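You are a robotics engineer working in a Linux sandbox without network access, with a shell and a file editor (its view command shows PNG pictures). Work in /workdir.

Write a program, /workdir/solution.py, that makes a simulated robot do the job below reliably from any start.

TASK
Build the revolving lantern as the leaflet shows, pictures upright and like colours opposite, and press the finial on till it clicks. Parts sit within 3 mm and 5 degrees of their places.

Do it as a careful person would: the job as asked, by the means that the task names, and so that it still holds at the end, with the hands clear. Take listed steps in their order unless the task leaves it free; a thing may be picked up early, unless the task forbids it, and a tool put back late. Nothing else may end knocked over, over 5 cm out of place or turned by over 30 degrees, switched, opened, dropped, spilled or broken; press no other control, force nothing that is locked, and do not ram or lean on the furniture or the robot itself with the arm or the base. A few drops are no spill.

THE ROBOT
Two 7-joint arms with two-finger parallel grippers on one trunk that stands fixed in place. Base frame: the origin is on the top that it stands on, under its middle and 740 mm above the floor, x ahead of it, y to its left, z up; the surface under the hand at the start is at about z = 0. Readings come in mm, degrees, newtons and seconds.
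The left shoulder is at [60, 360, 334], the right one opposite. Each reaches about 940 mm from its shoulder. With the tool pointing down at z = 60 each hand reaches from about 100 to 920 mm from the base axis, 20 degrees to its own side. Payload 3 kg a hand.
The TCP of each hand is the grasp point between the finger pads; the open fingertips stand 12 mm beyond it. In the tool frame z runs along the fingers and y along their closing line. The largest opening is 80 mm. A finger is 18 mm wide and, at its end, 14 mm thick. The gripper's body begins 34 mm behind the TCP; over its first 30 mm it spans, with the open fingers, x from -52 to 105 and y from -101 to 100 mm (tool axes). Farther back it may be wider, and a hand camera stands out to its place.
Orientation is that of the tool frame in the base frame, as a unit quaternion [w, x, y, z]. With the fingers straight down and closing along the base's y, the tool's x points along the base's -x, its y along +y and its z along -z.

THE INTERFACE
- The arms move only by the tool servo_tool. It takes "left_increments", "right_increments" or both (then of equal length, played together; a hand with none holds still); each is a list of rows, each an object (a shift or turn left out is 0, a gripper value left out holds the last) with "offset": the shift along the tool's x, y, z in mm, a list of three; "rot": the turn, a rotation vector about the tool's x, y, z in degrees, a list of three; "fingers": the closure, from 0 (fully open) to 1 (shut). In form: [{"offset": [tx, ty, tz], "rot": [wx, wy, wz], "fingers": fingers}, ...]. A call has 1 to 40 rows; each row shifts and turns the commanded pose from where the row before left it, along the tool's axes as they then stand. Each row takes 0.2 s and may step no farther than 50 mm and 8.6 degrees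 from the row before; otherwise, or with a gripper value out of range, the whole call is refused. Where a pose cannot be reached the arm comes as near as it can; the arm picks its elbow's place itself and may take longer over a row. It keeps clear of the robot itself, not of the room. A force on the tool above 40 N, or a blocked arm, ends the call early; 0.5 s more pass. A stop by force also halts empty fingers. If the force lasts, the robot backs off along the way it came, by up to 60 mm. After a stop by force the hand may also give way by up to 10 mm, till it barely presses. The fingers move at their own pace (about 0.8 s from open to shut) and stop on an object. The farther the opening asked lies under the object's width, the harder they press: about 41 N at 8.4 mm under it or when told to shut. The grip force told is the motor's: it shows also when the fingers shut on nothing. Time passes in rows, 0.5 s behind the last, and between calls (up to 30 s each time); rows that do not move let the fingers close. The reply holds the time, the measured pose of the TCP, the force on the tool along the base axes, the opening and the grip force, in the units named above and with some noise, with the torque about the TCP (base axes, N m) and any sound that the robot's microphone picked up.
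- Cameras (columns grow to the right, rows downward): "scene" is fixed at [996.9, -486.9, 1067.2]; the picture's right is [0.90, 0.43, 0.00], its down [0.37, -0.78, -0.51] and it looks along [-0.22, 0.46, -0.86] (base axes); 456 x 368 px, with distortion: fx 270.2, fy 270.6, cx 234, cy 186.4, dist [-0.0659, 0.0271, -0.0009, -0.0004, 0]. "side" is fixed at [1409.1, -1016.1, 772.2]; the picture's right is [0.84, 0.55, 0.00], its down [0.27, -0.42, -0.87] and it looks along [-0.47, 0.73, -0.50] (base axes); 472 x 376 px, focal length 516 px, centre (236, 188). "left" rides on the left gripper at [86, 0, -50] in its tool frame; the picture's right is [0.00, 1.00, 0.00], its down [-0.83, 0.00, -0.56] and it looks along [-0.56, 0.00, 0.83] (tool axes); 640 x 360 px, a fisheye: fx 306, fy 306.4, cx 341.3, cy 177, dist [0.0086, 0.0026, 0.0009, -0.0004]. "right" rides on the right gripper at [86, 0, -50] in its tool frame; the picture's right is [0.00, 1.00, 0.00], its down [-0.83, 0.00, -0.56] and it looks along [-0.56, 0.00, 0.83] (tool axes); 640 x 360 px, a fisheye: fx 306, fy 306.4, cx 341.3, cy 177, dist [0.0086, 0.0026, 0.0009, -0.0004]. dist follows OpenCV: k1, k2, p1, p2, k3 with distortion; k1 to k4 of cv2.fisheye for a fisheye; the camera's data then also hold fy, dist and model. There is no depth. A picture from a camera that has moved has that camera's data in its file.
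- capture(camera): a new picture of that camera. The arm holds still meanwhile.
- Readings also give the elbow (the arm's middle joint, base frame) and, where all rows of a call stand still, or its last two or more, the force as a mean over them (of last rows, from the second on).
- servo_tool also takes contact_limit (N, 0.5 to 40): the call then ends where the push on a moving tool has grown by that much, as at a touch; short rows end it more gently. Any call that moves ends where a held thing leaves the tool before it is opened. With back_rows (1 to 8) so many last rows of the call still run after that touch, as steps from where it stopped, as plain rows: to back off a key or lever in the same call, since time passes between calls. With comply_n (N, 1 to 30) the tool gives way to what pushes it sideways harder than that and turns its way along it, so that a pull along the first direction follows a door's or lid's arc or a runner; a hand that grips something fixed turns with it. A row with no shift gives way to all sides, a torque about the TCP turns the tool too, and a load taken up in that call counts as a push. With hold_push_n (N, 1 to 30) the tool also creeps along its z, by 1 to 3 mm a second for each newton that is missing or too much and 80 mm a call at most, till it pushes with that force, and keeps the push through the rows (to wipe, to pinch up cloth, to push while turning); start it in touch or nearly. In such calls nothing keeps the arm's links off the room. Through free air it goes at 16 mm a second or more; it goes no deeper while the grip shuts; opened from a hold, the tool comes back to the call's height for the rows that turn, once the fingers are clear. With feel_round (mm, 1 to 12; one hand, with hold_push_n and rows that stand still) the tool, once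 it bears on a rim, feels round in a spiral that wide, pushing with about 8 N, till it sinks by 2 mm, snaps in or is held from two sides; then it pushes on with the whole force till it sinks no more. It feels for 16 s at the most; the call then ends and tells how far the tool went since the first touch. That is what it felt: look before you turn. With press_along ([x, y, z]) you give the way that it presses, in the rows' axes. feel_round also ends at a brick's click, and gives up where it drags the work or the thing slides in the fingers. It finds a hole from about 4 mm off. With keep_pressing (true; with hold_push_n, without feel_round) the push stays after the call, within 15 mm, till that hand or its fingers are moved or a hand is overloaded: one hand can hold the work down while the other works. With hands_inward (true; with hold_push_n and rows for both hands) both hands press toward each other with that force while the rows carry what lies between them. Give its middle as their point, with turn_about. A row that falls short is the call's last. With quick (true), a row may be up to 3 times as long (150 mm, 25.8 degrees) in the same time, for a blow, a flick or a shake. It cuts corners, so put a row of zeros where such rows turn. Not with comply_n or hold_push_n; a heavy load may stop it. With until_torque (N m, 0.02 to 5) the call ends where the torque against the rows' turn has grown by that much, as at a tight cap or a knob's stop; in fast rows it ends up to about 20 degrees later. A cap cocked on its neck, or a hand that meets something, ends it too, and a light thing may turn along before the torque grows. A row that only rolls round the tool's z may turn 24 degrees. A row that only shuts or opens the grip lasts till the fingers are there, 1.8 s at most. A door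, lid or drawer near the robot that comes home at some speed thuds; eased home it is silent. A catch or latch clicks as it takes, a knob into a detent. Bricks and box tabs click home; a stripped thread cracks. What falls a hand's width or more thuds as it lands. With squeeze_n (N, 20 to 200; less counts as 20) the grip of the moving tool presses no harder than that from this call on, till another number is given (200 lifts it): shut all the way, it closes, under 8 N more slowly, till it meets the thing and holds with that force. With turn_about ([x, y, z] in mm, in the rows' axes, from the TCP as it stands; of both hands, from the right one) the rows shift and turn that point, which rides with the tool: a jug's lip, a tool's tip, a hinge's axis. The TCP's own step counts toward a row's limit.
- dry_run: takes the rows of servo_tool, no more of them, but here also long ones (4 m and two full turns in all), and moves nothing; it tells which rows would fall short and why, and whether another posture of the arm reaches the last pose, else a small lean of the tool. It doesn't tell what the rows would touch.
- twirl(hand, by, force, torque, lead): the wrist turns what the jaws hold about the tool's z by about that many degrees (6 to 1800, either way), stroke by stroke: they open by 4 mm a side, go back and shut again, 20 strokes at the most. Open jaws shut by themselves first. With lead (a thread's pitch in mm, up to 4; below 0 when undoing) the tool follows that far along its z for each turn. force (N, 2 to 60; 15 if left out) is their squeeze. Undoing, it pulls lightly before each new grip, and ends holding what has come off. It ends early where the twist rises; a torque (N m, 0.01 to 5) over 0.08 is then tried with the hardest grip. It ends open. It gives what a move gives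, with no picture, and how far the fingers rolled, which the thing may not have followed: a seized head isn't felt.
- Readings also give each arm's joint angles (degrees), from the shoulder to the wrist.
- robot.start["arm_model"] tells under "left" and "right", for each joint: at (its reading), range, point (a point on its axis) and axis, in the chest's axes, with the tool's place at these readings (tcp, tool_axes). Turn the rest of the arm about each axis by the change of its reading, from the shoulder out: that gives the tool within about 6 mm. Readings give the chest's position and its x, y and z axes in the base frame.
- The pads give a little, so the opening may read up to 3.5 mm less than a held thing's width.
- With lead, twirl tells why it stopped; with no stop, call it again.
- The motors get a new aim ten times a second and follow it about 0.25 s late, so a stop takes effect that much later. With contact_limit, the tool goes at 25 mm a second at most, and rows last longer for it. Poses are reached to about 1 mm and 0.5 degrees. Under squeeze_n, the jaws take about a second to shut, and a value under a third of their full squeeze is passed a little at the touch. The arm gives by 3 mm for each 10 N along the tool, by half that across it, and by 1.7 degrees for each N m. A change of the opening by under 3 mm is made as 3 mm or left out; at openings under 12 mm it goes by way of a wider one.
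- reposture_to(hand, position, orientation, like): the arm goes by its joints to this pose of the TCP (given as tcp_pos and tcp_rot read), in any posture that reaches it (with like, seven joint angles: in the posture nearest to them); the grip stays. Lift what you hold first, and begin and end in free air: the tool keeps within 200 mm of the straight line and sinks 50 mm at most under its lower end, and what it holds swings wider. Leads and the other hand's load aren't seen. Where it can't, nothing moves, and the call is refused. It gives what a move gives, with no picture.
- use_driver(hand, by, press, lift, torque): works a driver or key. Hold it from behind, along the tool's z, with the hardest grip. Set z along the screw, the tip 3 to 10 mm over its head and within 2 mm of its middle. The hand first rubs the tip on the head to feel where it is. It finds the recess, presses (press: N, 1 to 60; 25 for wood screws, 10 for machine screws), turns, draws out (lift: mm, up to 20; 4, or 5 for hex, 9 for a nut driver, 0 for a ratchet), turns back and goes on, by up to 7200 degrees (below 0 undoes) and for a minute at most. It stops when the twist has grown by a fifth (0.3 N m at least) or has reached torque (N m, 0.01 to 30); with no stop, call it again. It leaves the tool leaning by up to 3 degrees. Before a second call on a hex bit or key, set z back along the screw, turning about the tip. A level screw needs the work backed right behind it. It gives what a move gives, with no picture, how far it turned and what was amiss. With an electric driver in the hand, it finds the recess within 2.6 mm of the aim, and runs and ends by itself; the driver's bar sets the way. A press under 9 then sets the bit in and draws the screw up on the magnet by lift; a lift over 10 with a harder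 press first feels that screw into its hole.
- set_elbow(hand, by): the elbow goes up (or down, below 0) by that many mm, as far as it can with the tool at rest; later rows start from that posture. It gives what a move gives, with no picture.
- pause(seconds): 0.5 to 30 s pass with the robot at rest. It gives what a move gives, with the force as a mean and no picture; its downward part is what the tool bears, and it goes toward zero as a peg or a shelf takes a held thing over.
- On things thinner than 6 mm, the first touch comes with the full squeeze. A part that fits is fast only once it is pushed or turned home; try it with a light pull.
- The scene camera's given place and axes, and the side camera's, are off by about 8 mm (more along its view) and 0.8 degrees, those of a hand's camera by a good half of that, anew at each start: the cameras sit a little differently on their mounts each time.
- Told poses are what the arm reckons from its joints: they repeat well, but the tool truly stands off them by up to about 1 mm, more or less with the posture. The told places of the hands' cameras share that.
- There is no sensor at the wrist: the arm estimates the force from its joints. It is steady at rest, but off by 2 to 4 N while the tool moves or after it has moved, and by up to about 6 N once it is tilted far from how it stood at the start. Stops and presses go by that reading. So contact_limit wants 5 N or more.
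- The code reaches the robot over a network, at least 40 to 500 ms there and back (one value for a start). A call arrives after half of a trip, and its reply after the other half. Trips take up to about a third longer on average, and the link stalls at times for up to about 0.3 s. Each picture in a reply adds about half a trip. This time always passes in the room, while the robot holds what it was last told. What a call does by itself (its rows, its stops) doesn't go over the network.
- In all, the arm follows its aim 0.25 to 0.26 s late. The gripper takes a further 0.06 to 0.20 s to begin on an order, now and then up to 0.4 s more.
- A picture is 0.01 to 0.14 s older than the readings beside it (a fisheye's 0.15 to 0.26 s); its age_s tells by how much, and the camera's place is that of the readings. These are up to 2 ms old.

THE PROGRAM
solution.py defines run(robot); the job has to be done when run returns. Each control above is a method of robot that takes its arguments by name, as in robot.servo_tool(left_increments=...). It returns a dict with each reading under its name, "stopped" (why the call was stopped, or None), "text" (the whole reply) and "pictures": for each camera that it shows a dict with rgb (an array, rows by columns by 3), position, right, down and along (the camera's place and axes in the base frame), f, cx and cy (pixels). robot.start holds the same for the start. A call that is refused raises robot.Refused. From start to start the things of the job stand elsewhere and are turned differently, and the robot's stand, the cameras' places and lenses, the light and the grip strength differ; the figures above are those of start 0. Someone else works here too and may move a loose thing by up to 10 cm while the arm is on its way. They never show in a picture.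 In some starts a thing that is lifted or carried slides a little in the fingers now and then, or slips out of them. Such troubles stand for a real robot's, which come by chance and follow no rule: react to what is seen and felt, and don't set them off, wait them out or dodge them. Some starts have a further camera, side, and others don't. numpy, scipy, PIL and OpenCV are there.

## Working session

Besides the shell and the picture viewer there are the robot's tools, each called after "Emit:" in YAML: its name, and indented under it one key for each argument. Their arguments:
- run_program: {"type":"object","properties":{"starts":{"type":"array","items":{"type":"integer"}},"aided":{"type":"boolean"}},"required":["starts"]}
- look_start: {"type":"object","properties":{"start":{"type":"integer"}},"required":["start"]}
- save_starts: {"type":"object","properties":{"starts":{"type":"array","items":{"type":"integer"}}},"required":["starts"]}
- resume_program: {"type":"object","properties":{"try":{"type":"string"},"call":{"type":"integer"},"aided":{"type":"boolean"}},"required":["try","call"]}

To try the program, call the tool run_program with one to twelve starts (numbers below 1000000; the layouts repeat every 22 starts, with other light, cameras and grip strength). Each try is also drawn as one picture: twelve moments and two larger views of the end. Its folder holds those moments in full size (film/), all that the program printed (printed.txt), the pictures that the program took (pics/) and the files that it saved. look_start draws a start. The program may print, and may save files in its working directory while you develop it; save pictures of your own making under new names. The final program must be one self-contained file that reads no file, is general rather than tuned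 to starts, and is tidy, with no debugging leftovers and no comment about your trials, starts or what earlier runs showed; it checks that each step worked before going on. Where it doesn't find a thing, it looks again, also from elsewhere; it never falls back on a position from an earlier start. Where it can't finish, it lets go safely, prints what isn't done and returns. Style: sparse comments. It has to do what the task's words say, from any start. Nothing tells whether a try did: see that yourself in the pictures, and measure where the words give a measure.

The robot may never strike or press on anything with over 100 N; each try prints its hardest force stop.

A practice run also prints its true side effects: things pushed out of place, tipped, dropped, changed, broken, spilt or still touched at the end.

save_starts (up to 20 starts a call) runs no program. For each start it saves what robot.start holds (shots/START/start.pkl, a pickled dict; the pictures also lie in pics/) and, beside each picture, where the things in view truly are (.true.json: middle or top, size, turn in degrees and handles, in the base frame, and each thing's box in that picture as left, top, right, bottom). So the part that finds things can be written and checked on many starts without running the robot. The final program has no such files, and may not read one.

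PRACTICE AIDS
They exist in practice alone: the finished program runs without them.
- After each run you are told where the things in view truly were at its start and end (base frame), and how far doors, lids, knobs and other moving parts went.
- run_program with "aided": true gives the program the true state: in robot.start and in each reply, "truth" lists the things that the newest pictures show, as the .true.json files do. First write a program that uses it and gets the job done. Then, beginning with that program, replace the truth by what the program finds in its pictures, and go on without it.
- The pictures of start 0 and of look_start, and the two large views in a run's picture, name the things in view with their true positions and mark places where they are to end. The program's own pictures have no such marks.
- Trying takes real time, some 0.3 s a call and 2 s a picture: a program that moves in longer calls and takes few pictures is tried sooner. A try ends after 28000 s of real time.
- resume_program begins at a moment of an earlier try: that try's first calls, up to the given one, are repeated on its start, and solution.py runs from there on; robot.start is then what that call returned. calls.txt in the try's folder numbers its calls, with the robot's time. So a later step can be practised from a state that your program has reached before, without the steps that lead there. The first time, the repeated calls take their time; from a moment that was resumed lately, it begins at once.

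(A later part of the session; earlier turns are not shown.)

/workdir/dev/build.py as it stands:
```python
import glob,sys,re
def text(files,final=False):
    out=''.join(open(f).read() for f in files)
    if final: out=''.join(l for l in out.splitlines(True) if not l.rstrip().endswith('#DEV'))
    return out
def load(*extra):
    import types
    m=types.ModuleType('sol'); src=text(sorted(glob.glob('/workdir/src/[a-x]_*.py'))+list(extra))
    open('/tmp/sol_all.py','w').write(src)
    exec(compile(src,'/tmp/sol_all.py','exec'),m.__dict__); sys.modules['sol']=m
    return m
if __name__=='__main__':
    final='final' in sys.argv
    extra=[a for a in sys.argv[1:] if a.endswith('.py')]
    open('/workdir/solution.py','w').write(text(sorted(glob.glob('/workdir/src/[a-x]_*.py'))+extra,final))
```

```bash
cd /workdir; cat src/j_build.py src/l_run.py
```

```text
# ---------------------------------------------------------------- how each part is handled

def grips(tips, tilts, along=(0,), aside=(0,)):
    """Grips from above that bring the fingertips down to the given height."""
    return np.array([tool_pose((x, y, tips + 12 * np.cos(np.radians(t)) + 9 * abs(np.sin(np.radians(t)))), 0, t)
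                     for t, x, y in grid(tilts, along, aside)])


def turns(count):
    return np.array([pose(yaw=a) for a in np.arange(count) * 360 / count])


def lying_grip(yaw, tilt):
    """A grip on the lying finial from any side."""
    middle = pose(6.6 * abs(np.sin(np.radians(yaw))), yaw=yaw)
    back = (1.5 + 9 * abs(np.sin(np.radians(tilt))) - 9.5) / np.cos(np.radians(tilt)) + 12
    return inv(FINIAL_REST) @ middle @ tool_pose((0, 0, 9.5), 0, tilt) @ pose(z=-back)


# turns: how often a grip repeats around the part; width: between the pads; opening: on the way to it;
# entry: length of the way into its seat; support: what it is built on; seats: its places there.
Handling = namedtuple('Handling', 'grips turns width opening entry support seats')
ROUND = 24
HANDLING = {
    'light': Handling(grips(6.5, range(-50, 51, 10)), ROUND, 40, 56, 4, 'base', [pose(z=18)]),
    'spindle': Handling(grips(58, range(-30, 31, 5)), ROUND, 6, 26, 12, 'light', [pose(z=6)]),
    'drum': Handling(grips(57, range(-40, 41, 10)), ROUND, 14, 34, 54, 'light', [pose(z=33)]),
    'post': Handling(grips(98, range(-50, 51, 5)), 4, 16, 30, 11, 'base', [pose(x, y, 7) for x, y in CORNERS]),
    'panel': Handling(grips(88, range(-30, 31, 5), (-25, 0, 25)), 2, 4, 15, 121, 'base', turns(4) @ pose(0, 53, 18)),
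    'frame': Handling(grips(1.5, range(-30, 31, 10), aside=(-53.15, 53.15)), 4, 33.5, 52, 11, 'base', [pose(z=128)]),
    'roof': Handling(grips(37, range(-50, 51, 10)), 4, 26, 46, 8, 'frame', [pose(z=4)]),
    'finial': Handling(np.array([tool_pose((0, 0, 13), 0, s * t) @ pose(z=-6) for t in range(65, 86, 5)
                                 for s in (-1, 1)]), ROUND, 21, 42, 8, 'roof', [pose(z=53)]),
}
LYING_SIDES = np.vstack([grid(grid((0, 180), range(-30, 31, 15)).sum(1), range(-40, 41, 10)),
                         grid((90, 270), range(-30, 31, 10))])
LYING_GRIPS = np.array([lying_grip(*side) for side in LYING_SIDES])
HOVER = 60.
MEETING = np.array([500., 0., 480.])
# Where to try next if a part stands on the rim of its seat.
PECKS = np.vstack([[(0, 0), (0, 0)], circle(1.3, 4)[[0, 2, 1, 3]], circle(2.3, 8)[[1, 5, 3, 7, 0, 4, 2, 6]]])

# Tool poses whose camera looks at the origin from all sides, and the boxes by which a hand hides things.
LOOKOUTS = np.array([pose(yaw=side) @ tool_pose(apply(pose(pitch=rise), (-far, 0, 0)), pan, 90 - rise, 180) @ inv(CAMERA)
                     for side, rise, far, pan in grid(range(0, 360, 15), (20, 30, 40, 50), (270, 340, 420), (-30, 0, 30))])
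PALM = [box(30, 101, -115, -34), box(35, 22, -95, -42, 75)]

Grasp = namedtuple('Grasp', 'hand name grip start')


def level(T):
    return pose(*T[:3, 3], yaw_of(T))


def facing(seat, T, count):
    """The seat turned about its axis as near to T as the part's symmetry allows."""
    yaw = yaw_of(inv(seat) @ T)
    return seat @ pose(yaw=yaw if count == ROUND else np.round(yaw * count / 360) * 360 / count)


def refit(views, shape, T, others, pivot, tight, wide, rises=(0,)):
    """A pose near T or, if that fits clearly better, one farther off, higher or lower; and its share."""
    near = fit(views, shape, T, tight, others, pivot, (5, 3, 2))
    reaches = (14, 7, 4, 2) if len(rises) == 1 else (7, 4, 2)
    far = max((fit(views, shape, moved(T, rise * UP), wide, others, pivot, reaches) for rise in rises), key=lambda f: f[1])
    return far if far[1] > near[1] + .11 * (tight != wide) else near


# ---------------------------------------------------------------- picking and placing

class Hands(Body):
    def call(self, control, **arguments):
        stopped = super().call(control, **arguments)
        for hand, load in self.loads.items():
            if load and self.gap(hand) < .55 * HANDLING[kind_of(load.name)].width:
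                self.scene.poses[load.name], self.loads[hand] = self.held(hand), None
                raise Missing(load.name, 'slipped out of the fingers')
        return stopped

    def locate(self, hand, name):
        """Measures a part from close by, with the stand that it is in."""
        scene, view = self.scene, self.look(hand)
        whole, before = scene.carriers.get(name, name), scene.poses[name]
        T, share = scene.pinpoint(whole, [view], scene.poses[whole])
        if share < .35:
            raise Missing(whole)
        scene.move(whole, T)
        if np.linalg.norm((scene.poses[name] - before)[:3, 3]) > 9:
            raise Failed(f'the {kind_of(name)} has been shifted')
        if whole != name:
            start = T @ SEATS[whole][name] if whole in SEATS else scene.poses[name]
            T, share = scene.pinpoint(name, [view], start)
            if share < .35 and kind_of(name) == 'panel':
                raise Missing(name)
            # Wood hardly shows against the wood of its stand.
            scene.move(name, T if share > .3 else start)

    def grasp(self, grasp):
        hand, name, grip, start = grasp
        h = HANDLING[kind_of(name)]
        self.fingers(hand, h.opening)
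        self.approach(hand, start)
        self.locate(hand, name)
        goal = self.scene.poses[name] @ grip
        self.glide(hand, moved(goal, 28 * UP), 60)
        self.glide(hand, goal, 25, contact_limit=8)
        if np.linalg.norm((self.tool(hand) - goal)[:3, 3]) > 2.5:
            if kind_of(name) == 'panel':
                # A finger that has landed on a leaning neighbour tips it aside.
                self.fingers(hand, h.opening + 14)
            raise Missing(name, 'could not be reached')
        self.fingers(hand, 0)
        if not .55 * h.width < self.gap(hand) < h.width + (12 if name == 'finial' else 3):
            raise Missing(name, 'was missed')

    def pick(self, grasp):
        hand, name = grasp.hand, grasp.name
        self.grasp(grasp)
        T, carrier = self.scene.poses.pop(name), self.scene.carriers.pop(name, None)
        in_hand = inv(self.tool(hand)) @ T
        in_hand[1, 3] = inv(grasp.grip)[1, 3]
        origin = level(inv(self.scene.poses[carrier]) @ T) if carrier else T
        self.loads[hand] = Load(name, in_hand, grasp.start, carrier, origin)
        self.nudge(hand, 25 * UP, 30)
        among_posts = np.linalg.norm((T - self.scene.poses['base'])[:2, 3]) < 80
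        self.nudge(hand, max(HOVER - 25, HANDLING[kind_of(name)].entry * among_posts) * UP, 80)

    def release(self, hand, T, carrier=None):
        """Lets go of the part, which then is at T, and rises."""
        name, self.loads[hand] = self.loads[hand].name, None
        self.scene.poses[name] = T
        if carrier:
            self.scene.carriers[name] = carrier
        self.fingers(hand, HANDLING[kind_of(name)].opening)
        self.nudge(hand, 45 * UP, 60)

    def ease_off(self, hand):
        """The spindle may spring out of the light as the jaws open, so the palm holds it down and leaves it slowly."""
        self.nudge(hand, -2.5 * UP, 50, gap=14)
        self.call('pause', seconds=1)
        self.nudge(hand, 7 * UP, 2)

    def set_down(self, hand, T):
        """Lowers the part from over T till it rests on the table."""
        goal = T @ inv(self.loads[hand].in_hand)
        self.glide(hand, moved(goal, 12 * UP), 50)
        self.glide(hand, moved(goal, -5 * UP), 12, contact_limit=5)
        self.release(hand, T)

    def post_witness(self, hand, seat):
        """Brings the other hand's camera to where it shows the held part and its seat from the side, if it can."""
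        other, tool, kind = OTHER[hand], self.tool(hand), kind_of(self.loads[hand].name)
        now = self.joints(hand)[None]
        seated = self.arms[hand].follow(now, moved(tool, (seat - self.held(hand))[:3, 3])[None], 6)
        busy = self.bulk(hand, np.vstack([now, seated[~np.isnan(seated[:, 0])]]), 25)
        middle = tool[:3, 3] * [1, 1, .5]
        tools = moved(LOOKOUTS, middle)
        tools = tools[(tools[:, 0, 3] > 450) & ((tools[:, 1, 3] - middle[1]) * self.arms[other].side < 0)]
        scores, starts = rate(self.arms[other], tools, [0 * UP], self.gap(other), self.obstacles() + busy, self.joints(other))
        screens = self.scene.solids() + placed(tool, PALM + finger_boxes(self.gap(hand)))
        targets = [cover(solids_of(kind, self.held(hand)))[:, :3], apply(pose(*seat[:2, 3], 20), np.c_[circle(70), [0] * 12])]
        for k in np.flatnonzero(scores):
            eye = (tools[k] @ CAMERA)[:3, 3]
            shown = [np.mean(cast(screens, eye, unit(p - eye)).min(0) > np.linalg.norm(p - eye, axis=1)) for p in targets]
            scores[k] *= np.prod(shown) * (.2 + abs(unit(middle - eye) @ tool[:3, 1])) * 300 / np.linalg.norm(middle - eye)
        for k in np.argsort(-scores)[:min(3, (scores > .05).sum())]:
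            log('NOTE witness', round(scores[k], 2), (tools[k] @ CAMERA)[:3, 3] - middle)  #DEV
            try:
                self.travel(other, starts[k])
                return [other]
            except NoWay:
                continue
        return []

    def watch(self, hands, support, but=(), first=False):
        """Pictures from the hands that agree on where the lantern or a stand is; this is measured anew."""
        scene, views = self.scene, [self.look(hand, past_load=False, settle=hand == hands[0]) for hand in hands]
        whole = scene.carriers.get(support, support)
        firm = [whole] + [n for n in scene.riders(whole) if kind_of(n) in ('post', 'frame') and n not in but]
        firm = ['roof'] if support == 'roof' else firm
        scene.move(whole, moved(scene.poses[whole], -first * scene.poses[whole][2, 3] * UP))
        start, wide = scene.poses[firm[0]], [6, 6, 1.5, .2, .2, 6]
        shape = [s for n in firm for s in placed(inv(start) @ scene.poses[n], LOOKS[kind_of(n)])]
        others, load = scene.solids(firm), self.loads[hands[0]]
        others += solids_of(load.name, self.held(hands[0])) if load else []
        found, share = refit(views[:1], shape, start, others, start, wide if first else [.5, .5, .4, .1, .1, .3], wide)
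        if first and share < .3:
            raise Missing(whole)
        scene.move(whole, level(found) @ inv(start) @ scene.poses[whole])
        for view in views[1:]:
            view.fingers += views[0].fingers + placed(views[0].tool, PALM)
            seen, share = fit([view], shape, found, [1.5, 1.5, 1.5, .15, .15, .15], others, reaches=(5, 3, 2))
            if share > .3:
                view.pose = found @ inv(seen) @ view.pose
        return views

    def measure_load(self, hand, views):
        """The held part may have slid in the fingers."""
        load = self.loads[hand]
        T, _ = refit(views, LOOKS[kind_of(load.name)], self.held(hand), self.scene.solids(), self.tool(hand),
                     [.7, .4, .7, .15, .7, .15], [2.5, .4, 2.5, .15, 4, .15], range(-24, 13, 4))
        if np.abs(T - self.held(hand))[:3, 3].max() > 3: log('NOTE slid', (T - self.held(hand))[:3, 3].round(1))  #DEV
        self.loads[hand] = load._replace(in_hand=inv(self.tool(hand)) @ T)
        return solids_of(load.name, T)

    def sight(self, hands, support, first=False):
        """Measures what the held part goes on and, in the same pictures, the part itself."""
        scene, views = self.scene, self.watch(hands, support, first=first)
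        load = self.measure_load(hands[0], views)
        if first and support in ('light', 'frame'):
            scene.poses[support] = fit(views, SHAPES[support], scene.poses[support], [.7, .7, .3, 0, 0, .5],
                                       scene.solids([support]) + load, reaches=(4, 2))[0]

    def insert(self, hand, support, seat):
        """Brings the held part from over its seat down into it, lets go and checks it."""
        name, whole = self.loads[hand].name, self.scene.carriers.get(support, support)
        h, hands = HANDLING[kind_of(name)], [hand] + self.post_witness(hand, self.scene.poses[support] @ seat)

        def goal(rise, aside=(0, 0)):
            T = facing(level(self.scene.poses[support]) @ seat, self.held(hand), h.turns)
            return moved(T @ inv(self.loads[hand].in_hand), [*aside, rise])

        def short():
            return (self.tool(hand) - goal(0))[2, 3]

        def entered():
            return short() < .85 * h.entry - 1

        self.sight(hands, support, first=True)
        self.glide(hand, goal(h.entry + 9), 40)
        self.sight(hands, support)
        pushes, self.clicked = 0, False
        for attempt, aside in enumerate(PECKS):
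            aside = aside * (not entered())
            self.glide(hand, goal(min(short(), h.entry) + 3, aside), 15)
            # It is to bear lightly on its seat: a light part may bounce out if it is dropped the last bit.
            if self.glide(hand, goal(-2, aside), 15, contact_limit=7):
                self.nudge(hand, -1.5 * UP, 10)
            self.sight(hands, support)
            log('   SHORT', name, short(), (self.tool(hand) - goal(0))[:2, 3])  #DEV
            if entered() and name == 'finial':
                self.press(hand)
                pushes += 2
            elif entered() and 1.8 < short() < 12 and name != 'spindle':
                self.nudge(hand, -(short() + 8) * UP, 10, contact_limit=12)
                self.sight(hands, support)
                pushes += 1
                log('   PUSHED', name, short(), (self.tool(hand) - goal(0))[:2, 3])  #DEV
            strained = attempt < 2 and np.linalg.norm((self.tool(hand) - goal(0))[:2, 3]) > 2
            if self.clicked if name == 'finial' else short() < 2.4 and not strained:
                T = goal(0) @ self.loads[hand].in_hand
                if support == 'light' and name == 'spindle' and inv(self.loads[hand].in_hand)[2, 3] < 51:
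                    self.ease_off(hand)
                self.release(hand, T, whole)
                return self.check(hands, name, support)
            if pushes > 3:
                break
        raise Failed(f'the {kind_of(name)} does not go into its place')

    def press(self, hand):
        """Presses the held part down, harder and harder, till it clicks; then takes the load off."""
        depth = 0
        while not self.clicked and depth < 24:
            if self.nudge(hand, -3 * UP, 10, contact_limit=40):
                return
            depth += 3
            log('NOTE press', self.force(hand)[2], self.clicked)  #DEV
        self.nudge(hand, max(depth - 2, 0) * UP, 20)

    def put_back(self, hand):
        load = self.loads[hand]
        self.approach(hand, load.start)
        if load.carrier:
            self.insert(hand, load.carrier, load.origin)
        else:
            self.set_down(hand, load.origin)

    def check(self, hands, name, support):
        """Looks whether a part that was let go sits in its place; if it does not, it counts as loose again."""
        views = self.watch(hands, support, [name])
        seat = self.scene.poses[name]
        T, share = refit(views, LOOKS[kind_of(name)], seat, self.scene.solids([name]), seat,
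                         [1, 1, .5, .5, .5, 1], [4, 4, 1.5, 3, 3, 4], (1, 5, 9, 13))
        off = inv(seat) @ T
        log('   CHECK', round(share, 2), off[:3, 3], lean_of(off))  #DEV
        if share < .25:
            del self.scene.carriers[name]
            raise Missing(name, 'does not show in its place')
        if name != 'finial' and (max(np.hypot(*off[:2, 3]), off[2, 3]) > 3 or lean_of(off) > 5):
            self.scene.poses[name] = T
            del self.scene.carriers[name]
            raise Failed(f'the {kind_of(name)} does not sit right')

    def seek(self, name, hand):
        """Finds a thing anew: looks from where the hand is, then from the best points of the survey."""
        kind, scene, last = kind_of(name), self.scene, self.scene.poses[name][:3, 3]
        lost = [name] + scene.riders(name)

        def remoteness(lookout):
            eye = apply(inv(self.arms[lookout[0]].frames(lookout[1])[0, 7] @ CAMERA), last)
            return np.linalg.norm(eye)**3 / eye[2]**2

        views = [self.look(hand)]
        for hand, q in sorted([(h, self.posture(h, *v)) for h in HANDS for v in SURVEY], key=remoteness)[:6]:
            self.approach(hand, q)
            views.append(self.look(hand))
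            if len(views) < 3:
                continue
            fits = [(*scene.pinpoint(name, views, seat), carrier) for carrier, seat in self.vacancies(name)]
            T, share, carrier = max(fits, key=lambda f: f[1], default=(None, 0, None))
            if share > .45:
                scene.poses[name], scene.carriers[name] = T, carrier
                return
            if kind in PROBES:
                span = 50 * len(views)
                maps = Maps(views, scene.solids(lost), (max(last[0] - span, 440), min(last[0] + span, 960)),
                            (last[1] - span, last[1] + span))
                if scene.find(kind, views, maps) > FOUND:
                    scene.carriers.pop(name, None)
                    return
        raise Lost(f'the {kind} is nowhere to be seen')

    def vacancies(self, name):
        """The free places for a part in the lantern and in the stands, as (carrier, pose)."""
        kind, scene, places = kind_of(name), self.scene, []
        if kind in HANDLING and scene.carriers.get(HANDLING[kind].support, HANDLING[kind].support) == 'base':
            places += [('base', level(scene.poses[HANDLING[kind].support]) @ seat) for seat in HANDLING[kind].seats]
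        places += [(stand, scene.poses[stand] @ seats[name]) for stand, seats in SEATS.items() if name in seats]
        taken = [T for other, T in scene.poses.items() if kind_of(other) == kind and other != name]
        return [(c, T) for c, T in places if all(np.linalg.norm((T - other)[:3, 3]) > 20 for other in taken)]


def run(robot):
    builder = Builder(robot)
    try:
        builder.begin()
        builder.build()
        print('The lantern is built.')
    except Failed as failure:
        left = [kind for kind in HANDLING if builder.waiting(kind) or not builder.parts(kind)]
        print(f'Not finished, since {failure}. Not built in: {", ".join(left)}.')
    finally:
        builder.withdraw()
```

```bash
cd /workdir; python dev/build.py dev/hooks.py dev/x3.py; cat dev/hooks.py dev/x3.py dev/ev.sh; wc solution.py
```

```text
import pickle, time, traceback, base64, zlib
np.set_printoptions(precision=2, suppress=True, linewidth=200)
VIEWS, FITS, NCALL, LAST = [], [], [0], [0]
def log(*a): print(*a, file=open('log.txt', 'a'))
def v6(T): return np.r_[T[:3, 3], rotvec(T[:3, :3])]
_call = Body.call
KNOWN = set()
def call(self, control, **kw):
    r = _call(self, control, **kw); NCALL[0] += 1; LAST[0] = NCALL[0]
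    h = kw.get('hand') or ('left' if 'left_increments' in kw else 'right' if 'right_increments' in kw else getattr(self, 'lasthand', 'right'))
    self.lasthand = h
    o = {k: v for k, v in kw.items() if k not in ('hand', 'position', 'orientation', 'like', 'left_increments', 'right_increments', 'seconds')}
    extra = {k: v for k, v in self.state.items() if not k.startswith(('left_', 'right_', 'chest')) and 'joints allow' not in k and not k.startswith('stopped') and k not in ('time_s', 'text', 'stopped', 'pictures', 'truth', 'stops so far')}
    log(f"  [{NCALL[0]} {self.state['time_s']}] {control[:5]} {h[0]} {o or ''} p{self.tool(h)[:3,3]} F{self.force(h)} M{np.array(self.state[h+'_moment'])} g{self.gap(h)} {(r or '')[:75]} {('EXTRA ' + str(extra)) if extra else ''}")
    if 'like' in kw and np.abs(np.array(kw['like']) - self.state[h + '_joint angles']).max() > 6: log('NOTE posture', (np.array(kw['like']) - self.state[h + '_joint angles']).round())
    print(NCALL[0], self.state['text'], file=open('text.txt', 'a'))
    return r
Body.call = call
_look = Body.look
def look(self, hand, *a, **k):
    v = _look(self, hand, *a, **k); NCALL[0] += 1; v.index = len(VIEWS); VIEWS.append(v); log(f'  view {v.index} {hand}'); return v
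Body.look = look
_fit = fit
def fit(views, shape, T, spread, others, pivot=None, *a, **k):
    kind = ([n for n, s in [*SHAPES.items(), *LOOKS.items()] if s is shape] + ['lantern'])[0]
    X, share = _fit(views, shape, T, spread, others, pivot, *a, **k)
    if len(views) < 10 and all(hasattr(v, 'index') for v in views) and (kind != 'leaflet'):
        P = T if pivot is None else pivot
        FITS.append(([v.index for v in views], kind, T, X, share, others, spread, pivot, [tuple(s) for s in shape]))
        log(f'  fit {len(FITS)-1} {kind} v{[v.index for v in views]} share {share:.2f} d{v6(inv(P) @ X @ inv(T) @ P)} at {X[:3,3]} yaw {yaw_of(X):.1f} lean {lean_of(X):.1f}')
    return X, share
def checkpoint(self, tag):
    d = {k: v for k, v in self.__dict__.items() if k not in ('robot', 'state', 'arms', 'scene')}
    d['loads'] = {h: l and tuple(l) for h, l in self.loads.items()}; d['clutter'] = [tuple(c) for c in self.clutter]
    pickle.dump((d, self.scene.__dict__, LAST[0]), open(f'cp_{tag}.pkl', 'wb')); log(f'== {tag} call {LAST[0]} t {self.state["time_s"]}')
def restore(self, blob):
    d, sc, NCALL[0] = pickle.loads(zlib.decompress(base64.b64decode(blob)))
    self.__dict__.update(d); self.scene.__dict__.update(sc); self.loads = {h: l and Load(*l) for h, l in d['loads'].items()}
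    self.clutter = [Solid(*c) for c in self.clutter]
def dump():
    vs = [dict({k: x for k, x in v.__dict__.items() if k not in ('maps', 'image', 'fingers')}, fingers=[tuple(s) for s in v.fingers], grey=np.median((v.rgb / (v.image + 1e-6)).reshape(-1, 3)[::7], 0)) for v in VIEWS]
    fs = [f[:5] + ([tuple(s) for s in f[5]],) + f[6:] for f in FITS]
    pickle.dump((vs, fs), open('fits.pkl', 'wb'))
_begin, _run = Builder.begin, run
def begin(self):
    if 'BLOB' in globals(): restore(self, BLOB)
    else:
        _begin(self); checkpoint(self, 'survey')
        log('SCENE', {n: (T[:3, 3].round(1).tolist(), round(yaw_of(T), 1)) for n, T in self.scene.poses.items()}, self.yellow)
Builder.begin = begin
def run(robot):
    try: _run(robot)
    except Exception:
        log(traceback.format_exc()); print('EXC', traceback.format_exc()[-300:])
    dump()
#!/bin/bash
# events of runs, compact
for r in "$@"; do echo "#### $r"; python - "$r" <<'PY'
import sys,re
out=[]
for i,l in enumerate(open(f'/workdir/runs/{sys.argv[1]}/log.txt'),1):
    w=l.split()
    if not w: continue
    if w[0]=='JOB': out.append(f'\n{i}:{w[1]} {w[2][0]}{w[3]} s{w[4]} t{w[6]}')
    elif w[0]=='SHORT': out.append(f'S{float(w[2]):.1f}')
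    elif w[0]=='CHECK': out.append('C'+w[1]+re.sub(r'\s+',' ',l[l.index('['):l.index(']')+1]))
    elif w[0]=='NOTE' and w[1] in('witness','refused'): out.append(w[1][0]+w[2])
    elif w[0]=='PUSHED': out.append(f'P{float(w[2]):.1f}')
    elif w[0] in('TROUBLE','DRAG','RAKE','STROKE','Traceback','NOTE'): out.append(f'<{i}:'+' '.join(w)[:75]+'>')
    elif w[0]=='ROUTE' and w[2]!='25': out.append(f'[m{w[2]}/{w[3]}]')
    elif w[0]=='carry': out.append(f'<{i}:carry>')
    elif 'EXTRA' in l and 'stopped in' not in l: out.append(f'<{i}:'+l.split('EXTRA')[1].strip()[:60]+'>')
print(' '.join(out))
PY
done
 1945 12199 99364 solution.py
```

Emit:
run_program:
  starts: [67,77,64,46,53,56,59,61]

```text
start 67: the program ran to its end; ended at 698 s after 421 calls; force stops 0; side effects: none; picture: runs/048_start67/film.png
truly, at the start (base frame, mm): lantern base middle [765.0, -9.0, 11.0], turned 83.0 degrees; lantern light middle [638.0, 83.0, 9.0], turned 44.0 degrees; spindle middle [732.0, 145.0, 47.0], turned 89.0 degrees; paper drum middle [841.0, 147.0, 36.0], turned -82.0 degrees; grooved post middle [733.0, 185.0, 73.0], turned 89.0 degrees; grooved post middle [734.0, 225.0, 73.0], turned 89.0 degrees; grooved post middle [735.0, 265.0, 73.0], turned 89.0 degrees; grooved post middle [736.0, 305.0, 73.0], turned 89.0 degrees; yellow lantern panel middle [852.0, 419.0, 63.0], turned 105.0 degrees; pink lantern panel middle [820.0, 410.0, 63.0], turned 105.0 degrees; yellow lantern panel middle [783.0, 400.0, 63.0], turned 105.0 degrees; pink lantern panel middle [746.0, 391.0, 63.0], turned 105.0 degrees; top frame middle [812.0, -425.0, 14.0], turned -26.0 degrees; lantern roof middle [737.0, -217.0, 31.0], turned 97.0 degrees; finial middle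 [629.0, -47.0, 9.0], turned -27.0 degrees; xylophone leaflet middle [559.0, 380.0, 133.0], turned -90.0 degrees
truly, at the end (base frame, mm): lantern base middle [727.0, 18.0, 11.0], turned 90.0 degrees; lantern light middle [727.0, 18.0, 27.0], turned 33.0 degrees; spindle middle [726.0, 18.0, 65.0], turned -5.0 degrees; paper drum middle [727.0, 18.0, 87.0], turned -58.0 degrees; grooved post middle [780.0, -35.0, 73.0], turned 1.0 degrees; grooved post middle [673.0, 71.0, 73.0], turned 90.0 degrees; grooved post middle [674.0, -35.0, 73.0], turned 0.0 degrees; grooved post middle [774.0, 71.0, 74.0], turned -180.0 degrees; yellow lantern panel middle [799.0, 101.0, 52.0], turned 91.0 degrees; pink lantern panel middle [819.0, 410.0, 63.0], turned 105.0 degrees; yellow lantern panel middle [782.0, 400.0, 63.0], turned 105.0 degrees; pink lantern panel middle [745.0, 391.0, 63.0], turned 105.0 degrees; top frame middle [812.0, -425.0, 14.0], turned -26.0 degrees; lantern roof middle [737.0, -217.0, 31.0], turned 97.0 degrees; finial middle [705.0, -361.0, 9.0], turned -10.0 degrees; lantern leaflet middle [539.0, -380.0, 133.0], turned 89.0 degrees
Not finished, since the panel is nowhere to be seen. Not built in: panel, frame, roof, finial.

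start 77: the program ran to its end; ended at 737 s after 504 calls; force stops 0; side effects: none; picture: runs/048_start77/film.png
truly, at the start (base frame, mm): lantern base middle [700.0, -3.0, 11.0], turned 83.0 degrees; lantern light middle [890.0, 178.0, 9.0], turned -149.0 degrees; spindle middle [780.0, 156.0, 47.0], turned 99.0 degrees; paper drum middle [882.0, 291.0, 36.0], turned 148.0 degrees; grooved post middle [774.0, 196.0, 73.0], turned 99.0 degrees; grooved post middle [768.0, 235.0, 73.0], turned 99.0 degrees; grooved post middle [762.0, 275.0, 73.0], turned 99.0 degrees; grooved post middle [756.0, 314.0, 73.0], turned 99.0 degrees; yellow lantern panel middle [831.0, 402.0, 63.0], turned 90.0 degrees; pink lantern panel middle [797.0, 402.0, 63.0], turned 90.0 degrees; yellow lantern panel middle [759.0, 403.0, 63.0], turned 90.0 degrees; pink lantern panel middle [721.0, 403.0, 63.0], turned 90.0 degrees; top frame middle [795.0, -473.0, 13.0], turned 22.0 degrees; lantern roof middle [748.0, -184.0, 31.0], turned 91.0 degrees; finial middle [572.0, 96.0, 9.0], turned -172.0 degrees; beater middle [405.0, -194.0, 63.0], turned -90.0 degrees
truly, at the end (base frame, mm): lantern base middle [704.0, -5.0, 11.0], turned 83.0 degrees; lantern light middle [705.0, -5.0, 27.0], turned -112.0 degrees; spindle middle [705.0, -5.0, 65.0], turned 81.0 degrees; paper drum middle [706.0, -5.0, 87.0], turned -158.0 degrees; grooved post middle [764.0, 41.0, 73.0], turned 83.0 degrees; grooved post middle [680.0, 52.0, 82.0], turned 172.0 degrees; grooved post middle [654.0, 55.0, 74.0], turned 173.0 degrees; grooved post middle [750.0, -64.0, 73.0], turned -98.0 degrees; yellow lantern panel middle [831.0, 402.0, 63.0], turned 90.0 degrees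; pink lantern panel middle [797.0, 402.0, 63.0], turned 90.0 degrees; yellow lantern panel middle [759.0, 403.0, 63.0], turned 90.0 degrees; pink lantern panel middle [721.0, 403.0, 63.0], turned 90.0 degrees; top frame middle [795.0, -473.0, 13.0], turned 22.0 degrees; lantern roof middle [748.0, -184.0, 31.0], turned 91.0 degrees; finial middle [550.0, 63.0, 9.0], turned 158.0 degrees; xylophone leaflet middle [559.0, 380.0, 133.0], turned -90.0 degrees
Not finished, since the post is nowhere to be seen. Not built in: post, panel, frame, roof, finial.

start 64: the program ran to its end; ended at 1237 s after 782 calls; force stops 0; side effects: none; picture: runs/048_start64/film.png
truly, at the start (base frame, mm): lantern base middle [737.0, 15.0, 11.0], turned 89.0 degrees; lantern light middle [878.0, -51.0, 9.0], turned -69.0 degrees; spindle middle [708.0, 139.0, 47.0], turned 66.0 degrees; paper drum middle [887.0, 97.0, 36.0], turned 122.0 degrees; grooved post middle [725.0, 176.0, 73.0], turned 66.0 degrees; grooved post middle [741.0, 213.0, 73.0], turned 66.0 degrees; grooved post middle [757.0, 249.0, 73.0], turned 66.0 degrees; grooved post middle [773.0, 286.0, 73.0], turned 66.0 degrees; yellow lantern panel middle [817.0, 433.0, 63.0], turned 101.0 degrees; pink lantern panel middle [784.0, 427.0, 63.0], turned 101.0 degrees; yellow lantern panel middle [747.0, 420.0, 63.0], turned 101.0 degrees; pink lantern panel middle [709.0, 413.0, 63.0], turned 101.0 degrees; top frame middle [841.0, -395.0, 14.0], turned 1.0 degrees; lantern roof middle [753.0, -187.0, 31.0], turned -85.0 degrees; finial middle [888.0, 223.0, 9.0], turned -118.0 degrees; lantern leaflet middle [547.0, -370.0, 133.0], turned 87.0 degrees
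truly, at the end (base frame, mm): lantern base middle [737.0, 16.0, 11.0], turned 90.0 degrees; lantern light middle [737.0, 16.0, 27.0], turned -127.0 degrees; spindle middle [737.0, 16.0, 65.0], turned 29.0 degrees; paper drum middle [738.0, 16.0, 87.0], turned 32.0 degrees; grooved post middle [790.0, 69.0, 73.0], turned 90.0 degrees; grooved post middle [684.0, 69.0, 73.0], turned -1.0 degrees; grooved post middle [790.0, -37.0, 73.0], turned 176.0 degrees; grooved post middle [684.0, -37.0, 73.0], turned 4.0 degrees; yellow lantern panel middle [738.0, -37.0, 73.0], turned 180.0 degrees; pink lantern panel middle [791.0, 15.0, 73.0], turned 90.0 degrees; yellow lantern panel middle [738.0, 69.0, 73.0], turned 0.0 degrees; pink lantern panel middle [684.0, 16.0, 73.0], turned -90.0 degrees; top frame middle [890.0, -435.0, 14.0], turned 1.0 degrees; lantern roof middle [753.0, -187.0, 31.0], turned -85.0 degrees; finial middle [576.0, -2.0, 9.0], turned 116.0 degrees; xylophone leaflet middle [559.0, 380.0, 133.0], turned -90.0 degrees
Not finished, since the base is nowhere to be seen. Not built in: frame, roof, finial.

start 46: the program ran to its end; ended at 1020 s after 618 calls; force stops 0; side effects: none; picture: runs/048_start46/film.png
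truly, at the start (base frame, mm): lantern base middle [687.0, -79.0, 11.0], turned 96.0 degrees; lantern light middle [847.0, -47.0, 9.0], turned -130.0 degrees; spindle middle [728.0, 48.0, 47.0], turned 98.0 degrees; paper drum middle [868.0, 45.0, 36.0], turned -163.0 degrees; grooved post middle [723.0, 87.0, 73.0], turned 98.0 degrees; grooved post middle [717.0, 127.0, 73.0], turned 98.0 degrees; grooved post middle [712.0, 167.0, 73.0], turned 98.0 degrees; grooved post middle [707.0, 206.0, 73.0], turned 98.0 degrees; yellow lantern panel middle [859.0, 366.0, 63.0], turned 120.0 degrees; pink lantern panel middle [830.0, 349.0, 63.0], turned 120.0 degrees; yellow lantern panel middle [797.0, 330.0, 63.0], turned 120.0 degrees; pink lantern panel middle [765.0, 311.0, 63.0], turned 120.0 degrees; top frame middle [815.0, -462.0, 14.0], turned 92.0 degrees; lantern roof middle [794.0, -278.0, 31.0], turned 14.0 degrees; finial middle [812.0, -167.0, 9.0], turned 159.0 degrees; xylophone leaflet middle [559.0, 280.0, 133.0], turned -90.0 degrees
truly, at the end (base frame, mm): lantern base middle [687.0, -79.0, 11.0], turned 96.0 degrees; lantern light middle [687.0, -79.0, 27.0], turned -107.0 degrees; spindle middle [687.0, -79.0, 65.0], turned 51.0 degrees; paper drum middle [687.0, -80.0, 87.0], turned 171.0 degrees; grooved post middle [745.0, -127.0, 73.0], turned 96.0 degrees; grooved post middle [734.0, -21.0, 73.0], turned -173.0 degrees; grooved post middle [640.0, -138.0, 73.0], turned 96.0 degrees; grooved post middle [628.0, -32.0, 73.0], turned 96.0 degrees; yellow lantern panel middle [693.0, -132.0, 73.0], turned -174.0 degrees; pink lantern panel middle [739.0, -74.0, 73.0], turned 96.0 degrees; yellow lantern panel middle [681.0, -27.0, 73.0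], turned -174.0 degrees; pink lantern panel middle [634.0, -86.0, 73.0], turned 96.0 degrees; top frame middle [686.0, -79.0, 134.0], turned 96.0 degrees; lantern roof middle [687.0, -80.0, 163.0], turned 6.0 degrees; finial middle [687.0, -80.0, 201.0], turned -68.0 degrees; lantern leaflet middle [545.0, -458.0, 133.0], turned 91.0 degrees
The lantern is built.

start 53: the program ran to its end; ended at 901 s after 604 calls; force stops 0; side effects: none; picture: runs/048_start53/film.png
truly, at the start (base frame, mm): lantern base middle [701.0, -13.0, 11.0], turned 84.0 degrees; lantern light middle [891.0, 448.0, 9.0], turned -101.0 degrees; spindle middle [736.0, 113.0, 47.0], turned 99.0 degrees; paper drum middle [866.0, 14.0, 36.0], turned 85.0 degrees; grooved post middle [729.0, 153.0, 73.0], turned 99.0 degrees; grooved post middle [722.0, 192.0, 73.0], turned 99.0 degrees; grooved post middle [716.0, 232.0, 73.0], turned 99.0 degrees; grooved post middle [709.0, 271.0, 73.0], turned 99.0 degrees; yellow lantern panel middle [818.0, 427.0, 63.0], turned 94.0 degrees; pink lantern panel middle [784.0, 424.0, 63.0], turned 94.0 degrees; yellow lantern panel middle [746.0, 422.0, 63.0], turned 94.0 degrees; pink lantern panel middle [708.0, 419.0, 63.0], turned 94.0 degrees; top frame middle [795.0, -424.0, 15.0], turned -60.0 degrees; lantern roof middle [747.0, -178.0, 31.0], turned 94.0 degrees; finial middle [903.0, -174.0, 9.0], turned 35.0 degrees; gift box leaflet middle [551.0, 820.0, 133.0], turned 90.0 degrees
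truly, at the end (base frame, mm): lantern base middle [701.0, -13.0, 11.0], turned 84.0 degrees; lantern light middle [701.0, -13.0, 27.0], turned -115.0 degrees; paper drum middle [701.0, -13.0, 87.0], turned 6.0 degrees; grooved post middle [760.0, 34.0, 73.0], turned 84.0 degrees; grooved post middle [748.0, -72.0, 73.0], turned -6.0 degrees; grooved post middle [643.0, -60.0, 73.0], turned 83.0 degrees; grooved post middle [655.0, 45.0, 73.0], turned 84.0 degrees; yellow lantern panel middle [862.0, 431.0, 63.0], turned 94.0 degrees; pink lantern panel middle [824.0, 427.0, 63.0], turned 94.0 degrees; yellow lantern panel middle [787.0, 425.0, 62.0], turned 94.0 degrees; pink lantern panel middle [749.0, 422.0, 62.0], turned 94.0 degrees; top frame middle [795.0, -424.0, 15.0], turned -60.0 degrees; lantern roof middle [747.0, -178.0, 31.0], turned 94.0 degrees; finial middle [874.0, -180.0, 9.0], turned 75.0 degrees; xylophone leaflet middle [559.0, 380.0, 133.0], turned -90.0 degrees; lantern leaflet middle [551.0, -380.0, 133.0], turned 90.0 degrees
Not finished, since the panel stand is not where it was. Not built in: panel, frame, roof, finial.

start 56: the program ran to its end; ended at 893 s after 616 calls; force stops 0; side effects: none; picture: runs/048_start56/film.png
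truly, at the start (base frame, mm): lantern base middle [629.0, -18.0, 11.0], turned -173.0 degrees; lantern light middle [839.0, 212.0, 9.0], turned -17.0 degrees; spindle middle [748.0, 125.0, 47.0], turned 95.0 degrees; paper drum middle [802.0, 28.0, 36.0], turned -88.0 degrees; grooved post middle [744.0, 164.0, 73.0], turned 95.0 degrees; grooved post middle [741.0, 204.0, 73.0], turned 95.0 degrees; grooved post middle [737.0, 244.0, 73.0], turned 95.0 degrees; grooved post middle [733.0, 284.0, 73.0], turned 95.0 degrees; yellow lantern panel middle [825.0, 415.0, 63.0], turned 77.0 degrees; pink lantern panel middle [793.0, 423.0, 63.0], turned 77.0 degrees; yellow lantern panel middle [756.0, 432.0, 63.0], turned 77.0 degrees; pink lantern panel middle [719.0, 441.0, 63.0], turned 77.0 degrees; top frame middle [807.0, -346.0, 18.0], turned -172.0 degrees; lantern roof middle [770.0, -184.0, 31.0], turned 89.0 degrees; finial middle [876.0, 89.0, 9.0], turned 126.0 degrees; xylophone leaflet middle [559.0, 380.0, 133.0], turned -90.0 degrees
truly, at the end (base frame, mm): lantern base middle [630.0, -16.0, 11.0], turned -173.0 degrees; lantern light middle [631.0, -16.0, 27.0], turned -47.0 degrees; spindle middle [631.0, -16.0, 65.0], turned 143.0 degrees; paper drum middle [631.0, -16.0, 87.0], turned -8.0 degrees; grooved post middle [584.0, -76.0, 73.0], turned 97.0 degrees; grooved post middle [676.0, 43.0, 73.0], turned 94.0 degrees; grooved post middle [571.0, 29.0, 73.0], turned 97.0 degrees; grooved post middle [690.0, -62.0, 73.0], turned 97.0 degrees; yellow lantern panel middle [624.0, 37.0, 73.0], turned 8.0 degrees; pink lantern panel middle [577.0, -23.0, 73.0], turned 97.0 degrees; yellow lantern panel middle [637.0, -69.0, 73.0], turned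 -173.0 degrees; pink lantern panel middle [683.0, -10.0, 73.0], turned 97.0 degrees; top frame middle [631.0, -16.0, 134.0], turned -83.0 degrees; lantern roof middle [631.0, -16.0, 163.0], turned 97.0 degrees; finial middle [631.0, -16.0, 201.0], turned -142.0 degrees; xylophone leaflet middle [559.0, 380.0, 133.0], turned -90.0 degrees
The lantern is built.

start 59: the program ran to its end; ended at 363 s after 227 calls; force stops 0; side effects: none; picture: runs/048_start59/film.png
truly, at the start (base frame, mm): lantern base middle [617.0, -154.0, 11.0], turned 112.0 degrees; lantern light middle [819.0, 7.0, 9.0], turned -92.0 degrees; spindle middle [727.0, -8.0, 47.0], turned 91.0 degrees; paper drum middle [875.0, 158.0, 36.0], turned 42.0 degrees; grooved post middle [727.0, 32.0, 73.0], turned 91.0 degrees; grooved post middle [726.0, 72.0, 73.0], turned 91.0 degrees; grooved post middle [725.0, 112.0, 73.0], turned 91.0 degrees; grooved post middle [725.0, 152.0, 73.0], turned 91.0 degrees; yellow lantern panel middle [843.0, 327.0, 63.0], turned 100.0 degrees; pink lantern panel middle [810.0, 321.0, 63.0], turned 100.0 degrees; yellow lantern panel middle [772.0, 314.0, 63.0], turned 100.0 degrees; pink lantern panel middle [735.0, 307.0, 63.0], turned 100.0 degrees; top frame middle [819.0, -533.0, 14.0], turned -151.0 degrees; lantern roof middle [816.0, -187.0, 31.0], turned -116.0 degrees; finial middle [820.0, -58.0, 9.0], turned 89.0 degrees; xylophone leaflet middle [559.0, 280.0, 133.0], turned -90.0 degrees
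truly, at the end (base frame, mm): lantern base middle [617.0, -154.0, 11.0], turned 112.0 degrees; lantern light middle [617.0, -155.0, 27.0], turned -84.0 degrees; spindle middle [582.0, -104.0, 23.0], turned -151.0 degrees; paper drum middle [875.0, 158.0, 36.0], turned 42.0 degrees; grooved post middle [728.0, 32.0, 73.0], turned 92.0 degrees; grooved post middle [727.0, 72.0, 73.0], turned 92.0 degrees; grooved post middle [726.0, 112.0, 73.0], turned 92.0 degrees; grooved post middle [725.0, 152.0, 73.0], turned 92.0 degrees; yellow lantern panel middle [843.0, 327.0, 63.0], turned 100.0 degrees; pink lantern panel middle [810.0, 321.0, 63.0], turned 100.0 degrees; yellow lantern panel middle [772.0, 314.0, 63.0], turned 100.0 degrees; pink lantern panel middle [735.0, 307.0, 63.0], turned 100.0 degrees; top frame middle [819.0, -533.0, 14.0], turned -151.0 degrees; lantern roof middle [816.0, -187.0, 31.0], turned -116.0 degrees; finial middle [794.0, -296.0, 15.0], turned 3.0 degrees; lantern leaflet middle [578.0, -486.0, 133.0], turned 93.0 degrees
Not finished, since the spindle is nowhere to be seen. Not built in: spindle, drum, post, panel, frame, roof, finial.

start 61: the program ran to its end; ended at 1130 s after 633 calls; force stops 0; side effects: none; picture: runs/048_start61/film.png
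truly, at the start (base frame, mm): lantern base middle [684.0, 19.0, 11.0], turned 80.0 degrees; lantern light middle [885.0, 167.0, 9.0], turned 114.0 degrees; spindle middle [757.0, 155.0, 47.0], turned 79.0 degrees; paper drum middle [895.0, 267.0, 36.0], turned 76.0 degrees; grooved post middle [764.0, 194.0, 73.0], turned 79.0 degrees; grooved post middle [772.0, 233.0, 73.0], turned 79.0 degrees; grooved post middle [779.0, 273.0, 73.0], turned 79.0 degrees; grooved post middle [786.0, 312.0, 73.0], turned 79.0 degrees; yellow lantern panel middle [825.0, 405.0, 63.0], turned 86.0 degrees; pink lantern panel middle [791.0, 407.0, 63.0], turned 86.0 degrees; yellow lantern panel middle [753.0, 409.0, 63.0], turned 86.0 degrees; pink lantern panel middle [715.0, 412.0, 63.0], turned 86.0 degrees; top frame middle [790.0, -425.0, 15.0], turned -165.0 degrees; lantern roof middle [778.0, -154.0, 31.0], turned -88.0 degrees; finial middle [827.0, -32.0, 9.0], turned 174.0 degrees; beater middle [405.0, -194.0, 63.0], turned -90.0 degrees
truly, at the end (base frame, mm): lantern base middle [685.0, 18.0, 11.0], turned 80.0 degrees; lantern light middle [685.0, 19.0, 27.0], turned 135.0 degrees; spindle middle [685.0, 19.0, 65.0], turned 110.0 degrees; paper drum middle [685.0, 19.0, 87.0], turned -175.0 degrees; grooved post middle [728.0, -43.0, 73.0], turned 80.0 degrees; grooved post middle [624.0, -25.0, 73.0], turned 80.0 degrees; grooved post middle [746.0, 62.0, 73.0], turned 80.0 degrees; grooved post middle [642.0, 80.0, 73.0], turned 79.0 degrees; yellow lantern panel middle [676.0, -34.0, 73.0], turned -10.0 degrees; pink lantern panel middle [737.0, 9.0, 73.0], turned 80.0 degrees; yellow lantern panel middle [694.0, 70.0, 73.0], turned -10.0 degrees; pink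 lantern panel middle [632.0, 28.0, 73.0], turned 80.0 degrees; top frame middle [686.0, 19.0, 134.0], turned 170.0 degrees; lantern roof middle [686.0, 19.0, 163.0], turned -100.0 degrees; finial middle [686.0, 19.0, 201.0], turned -114.0 degrees; xylophone leaflet middle [559.0, 380.0, 133.0], turned -90.0 degrees
The lantern is built.
```

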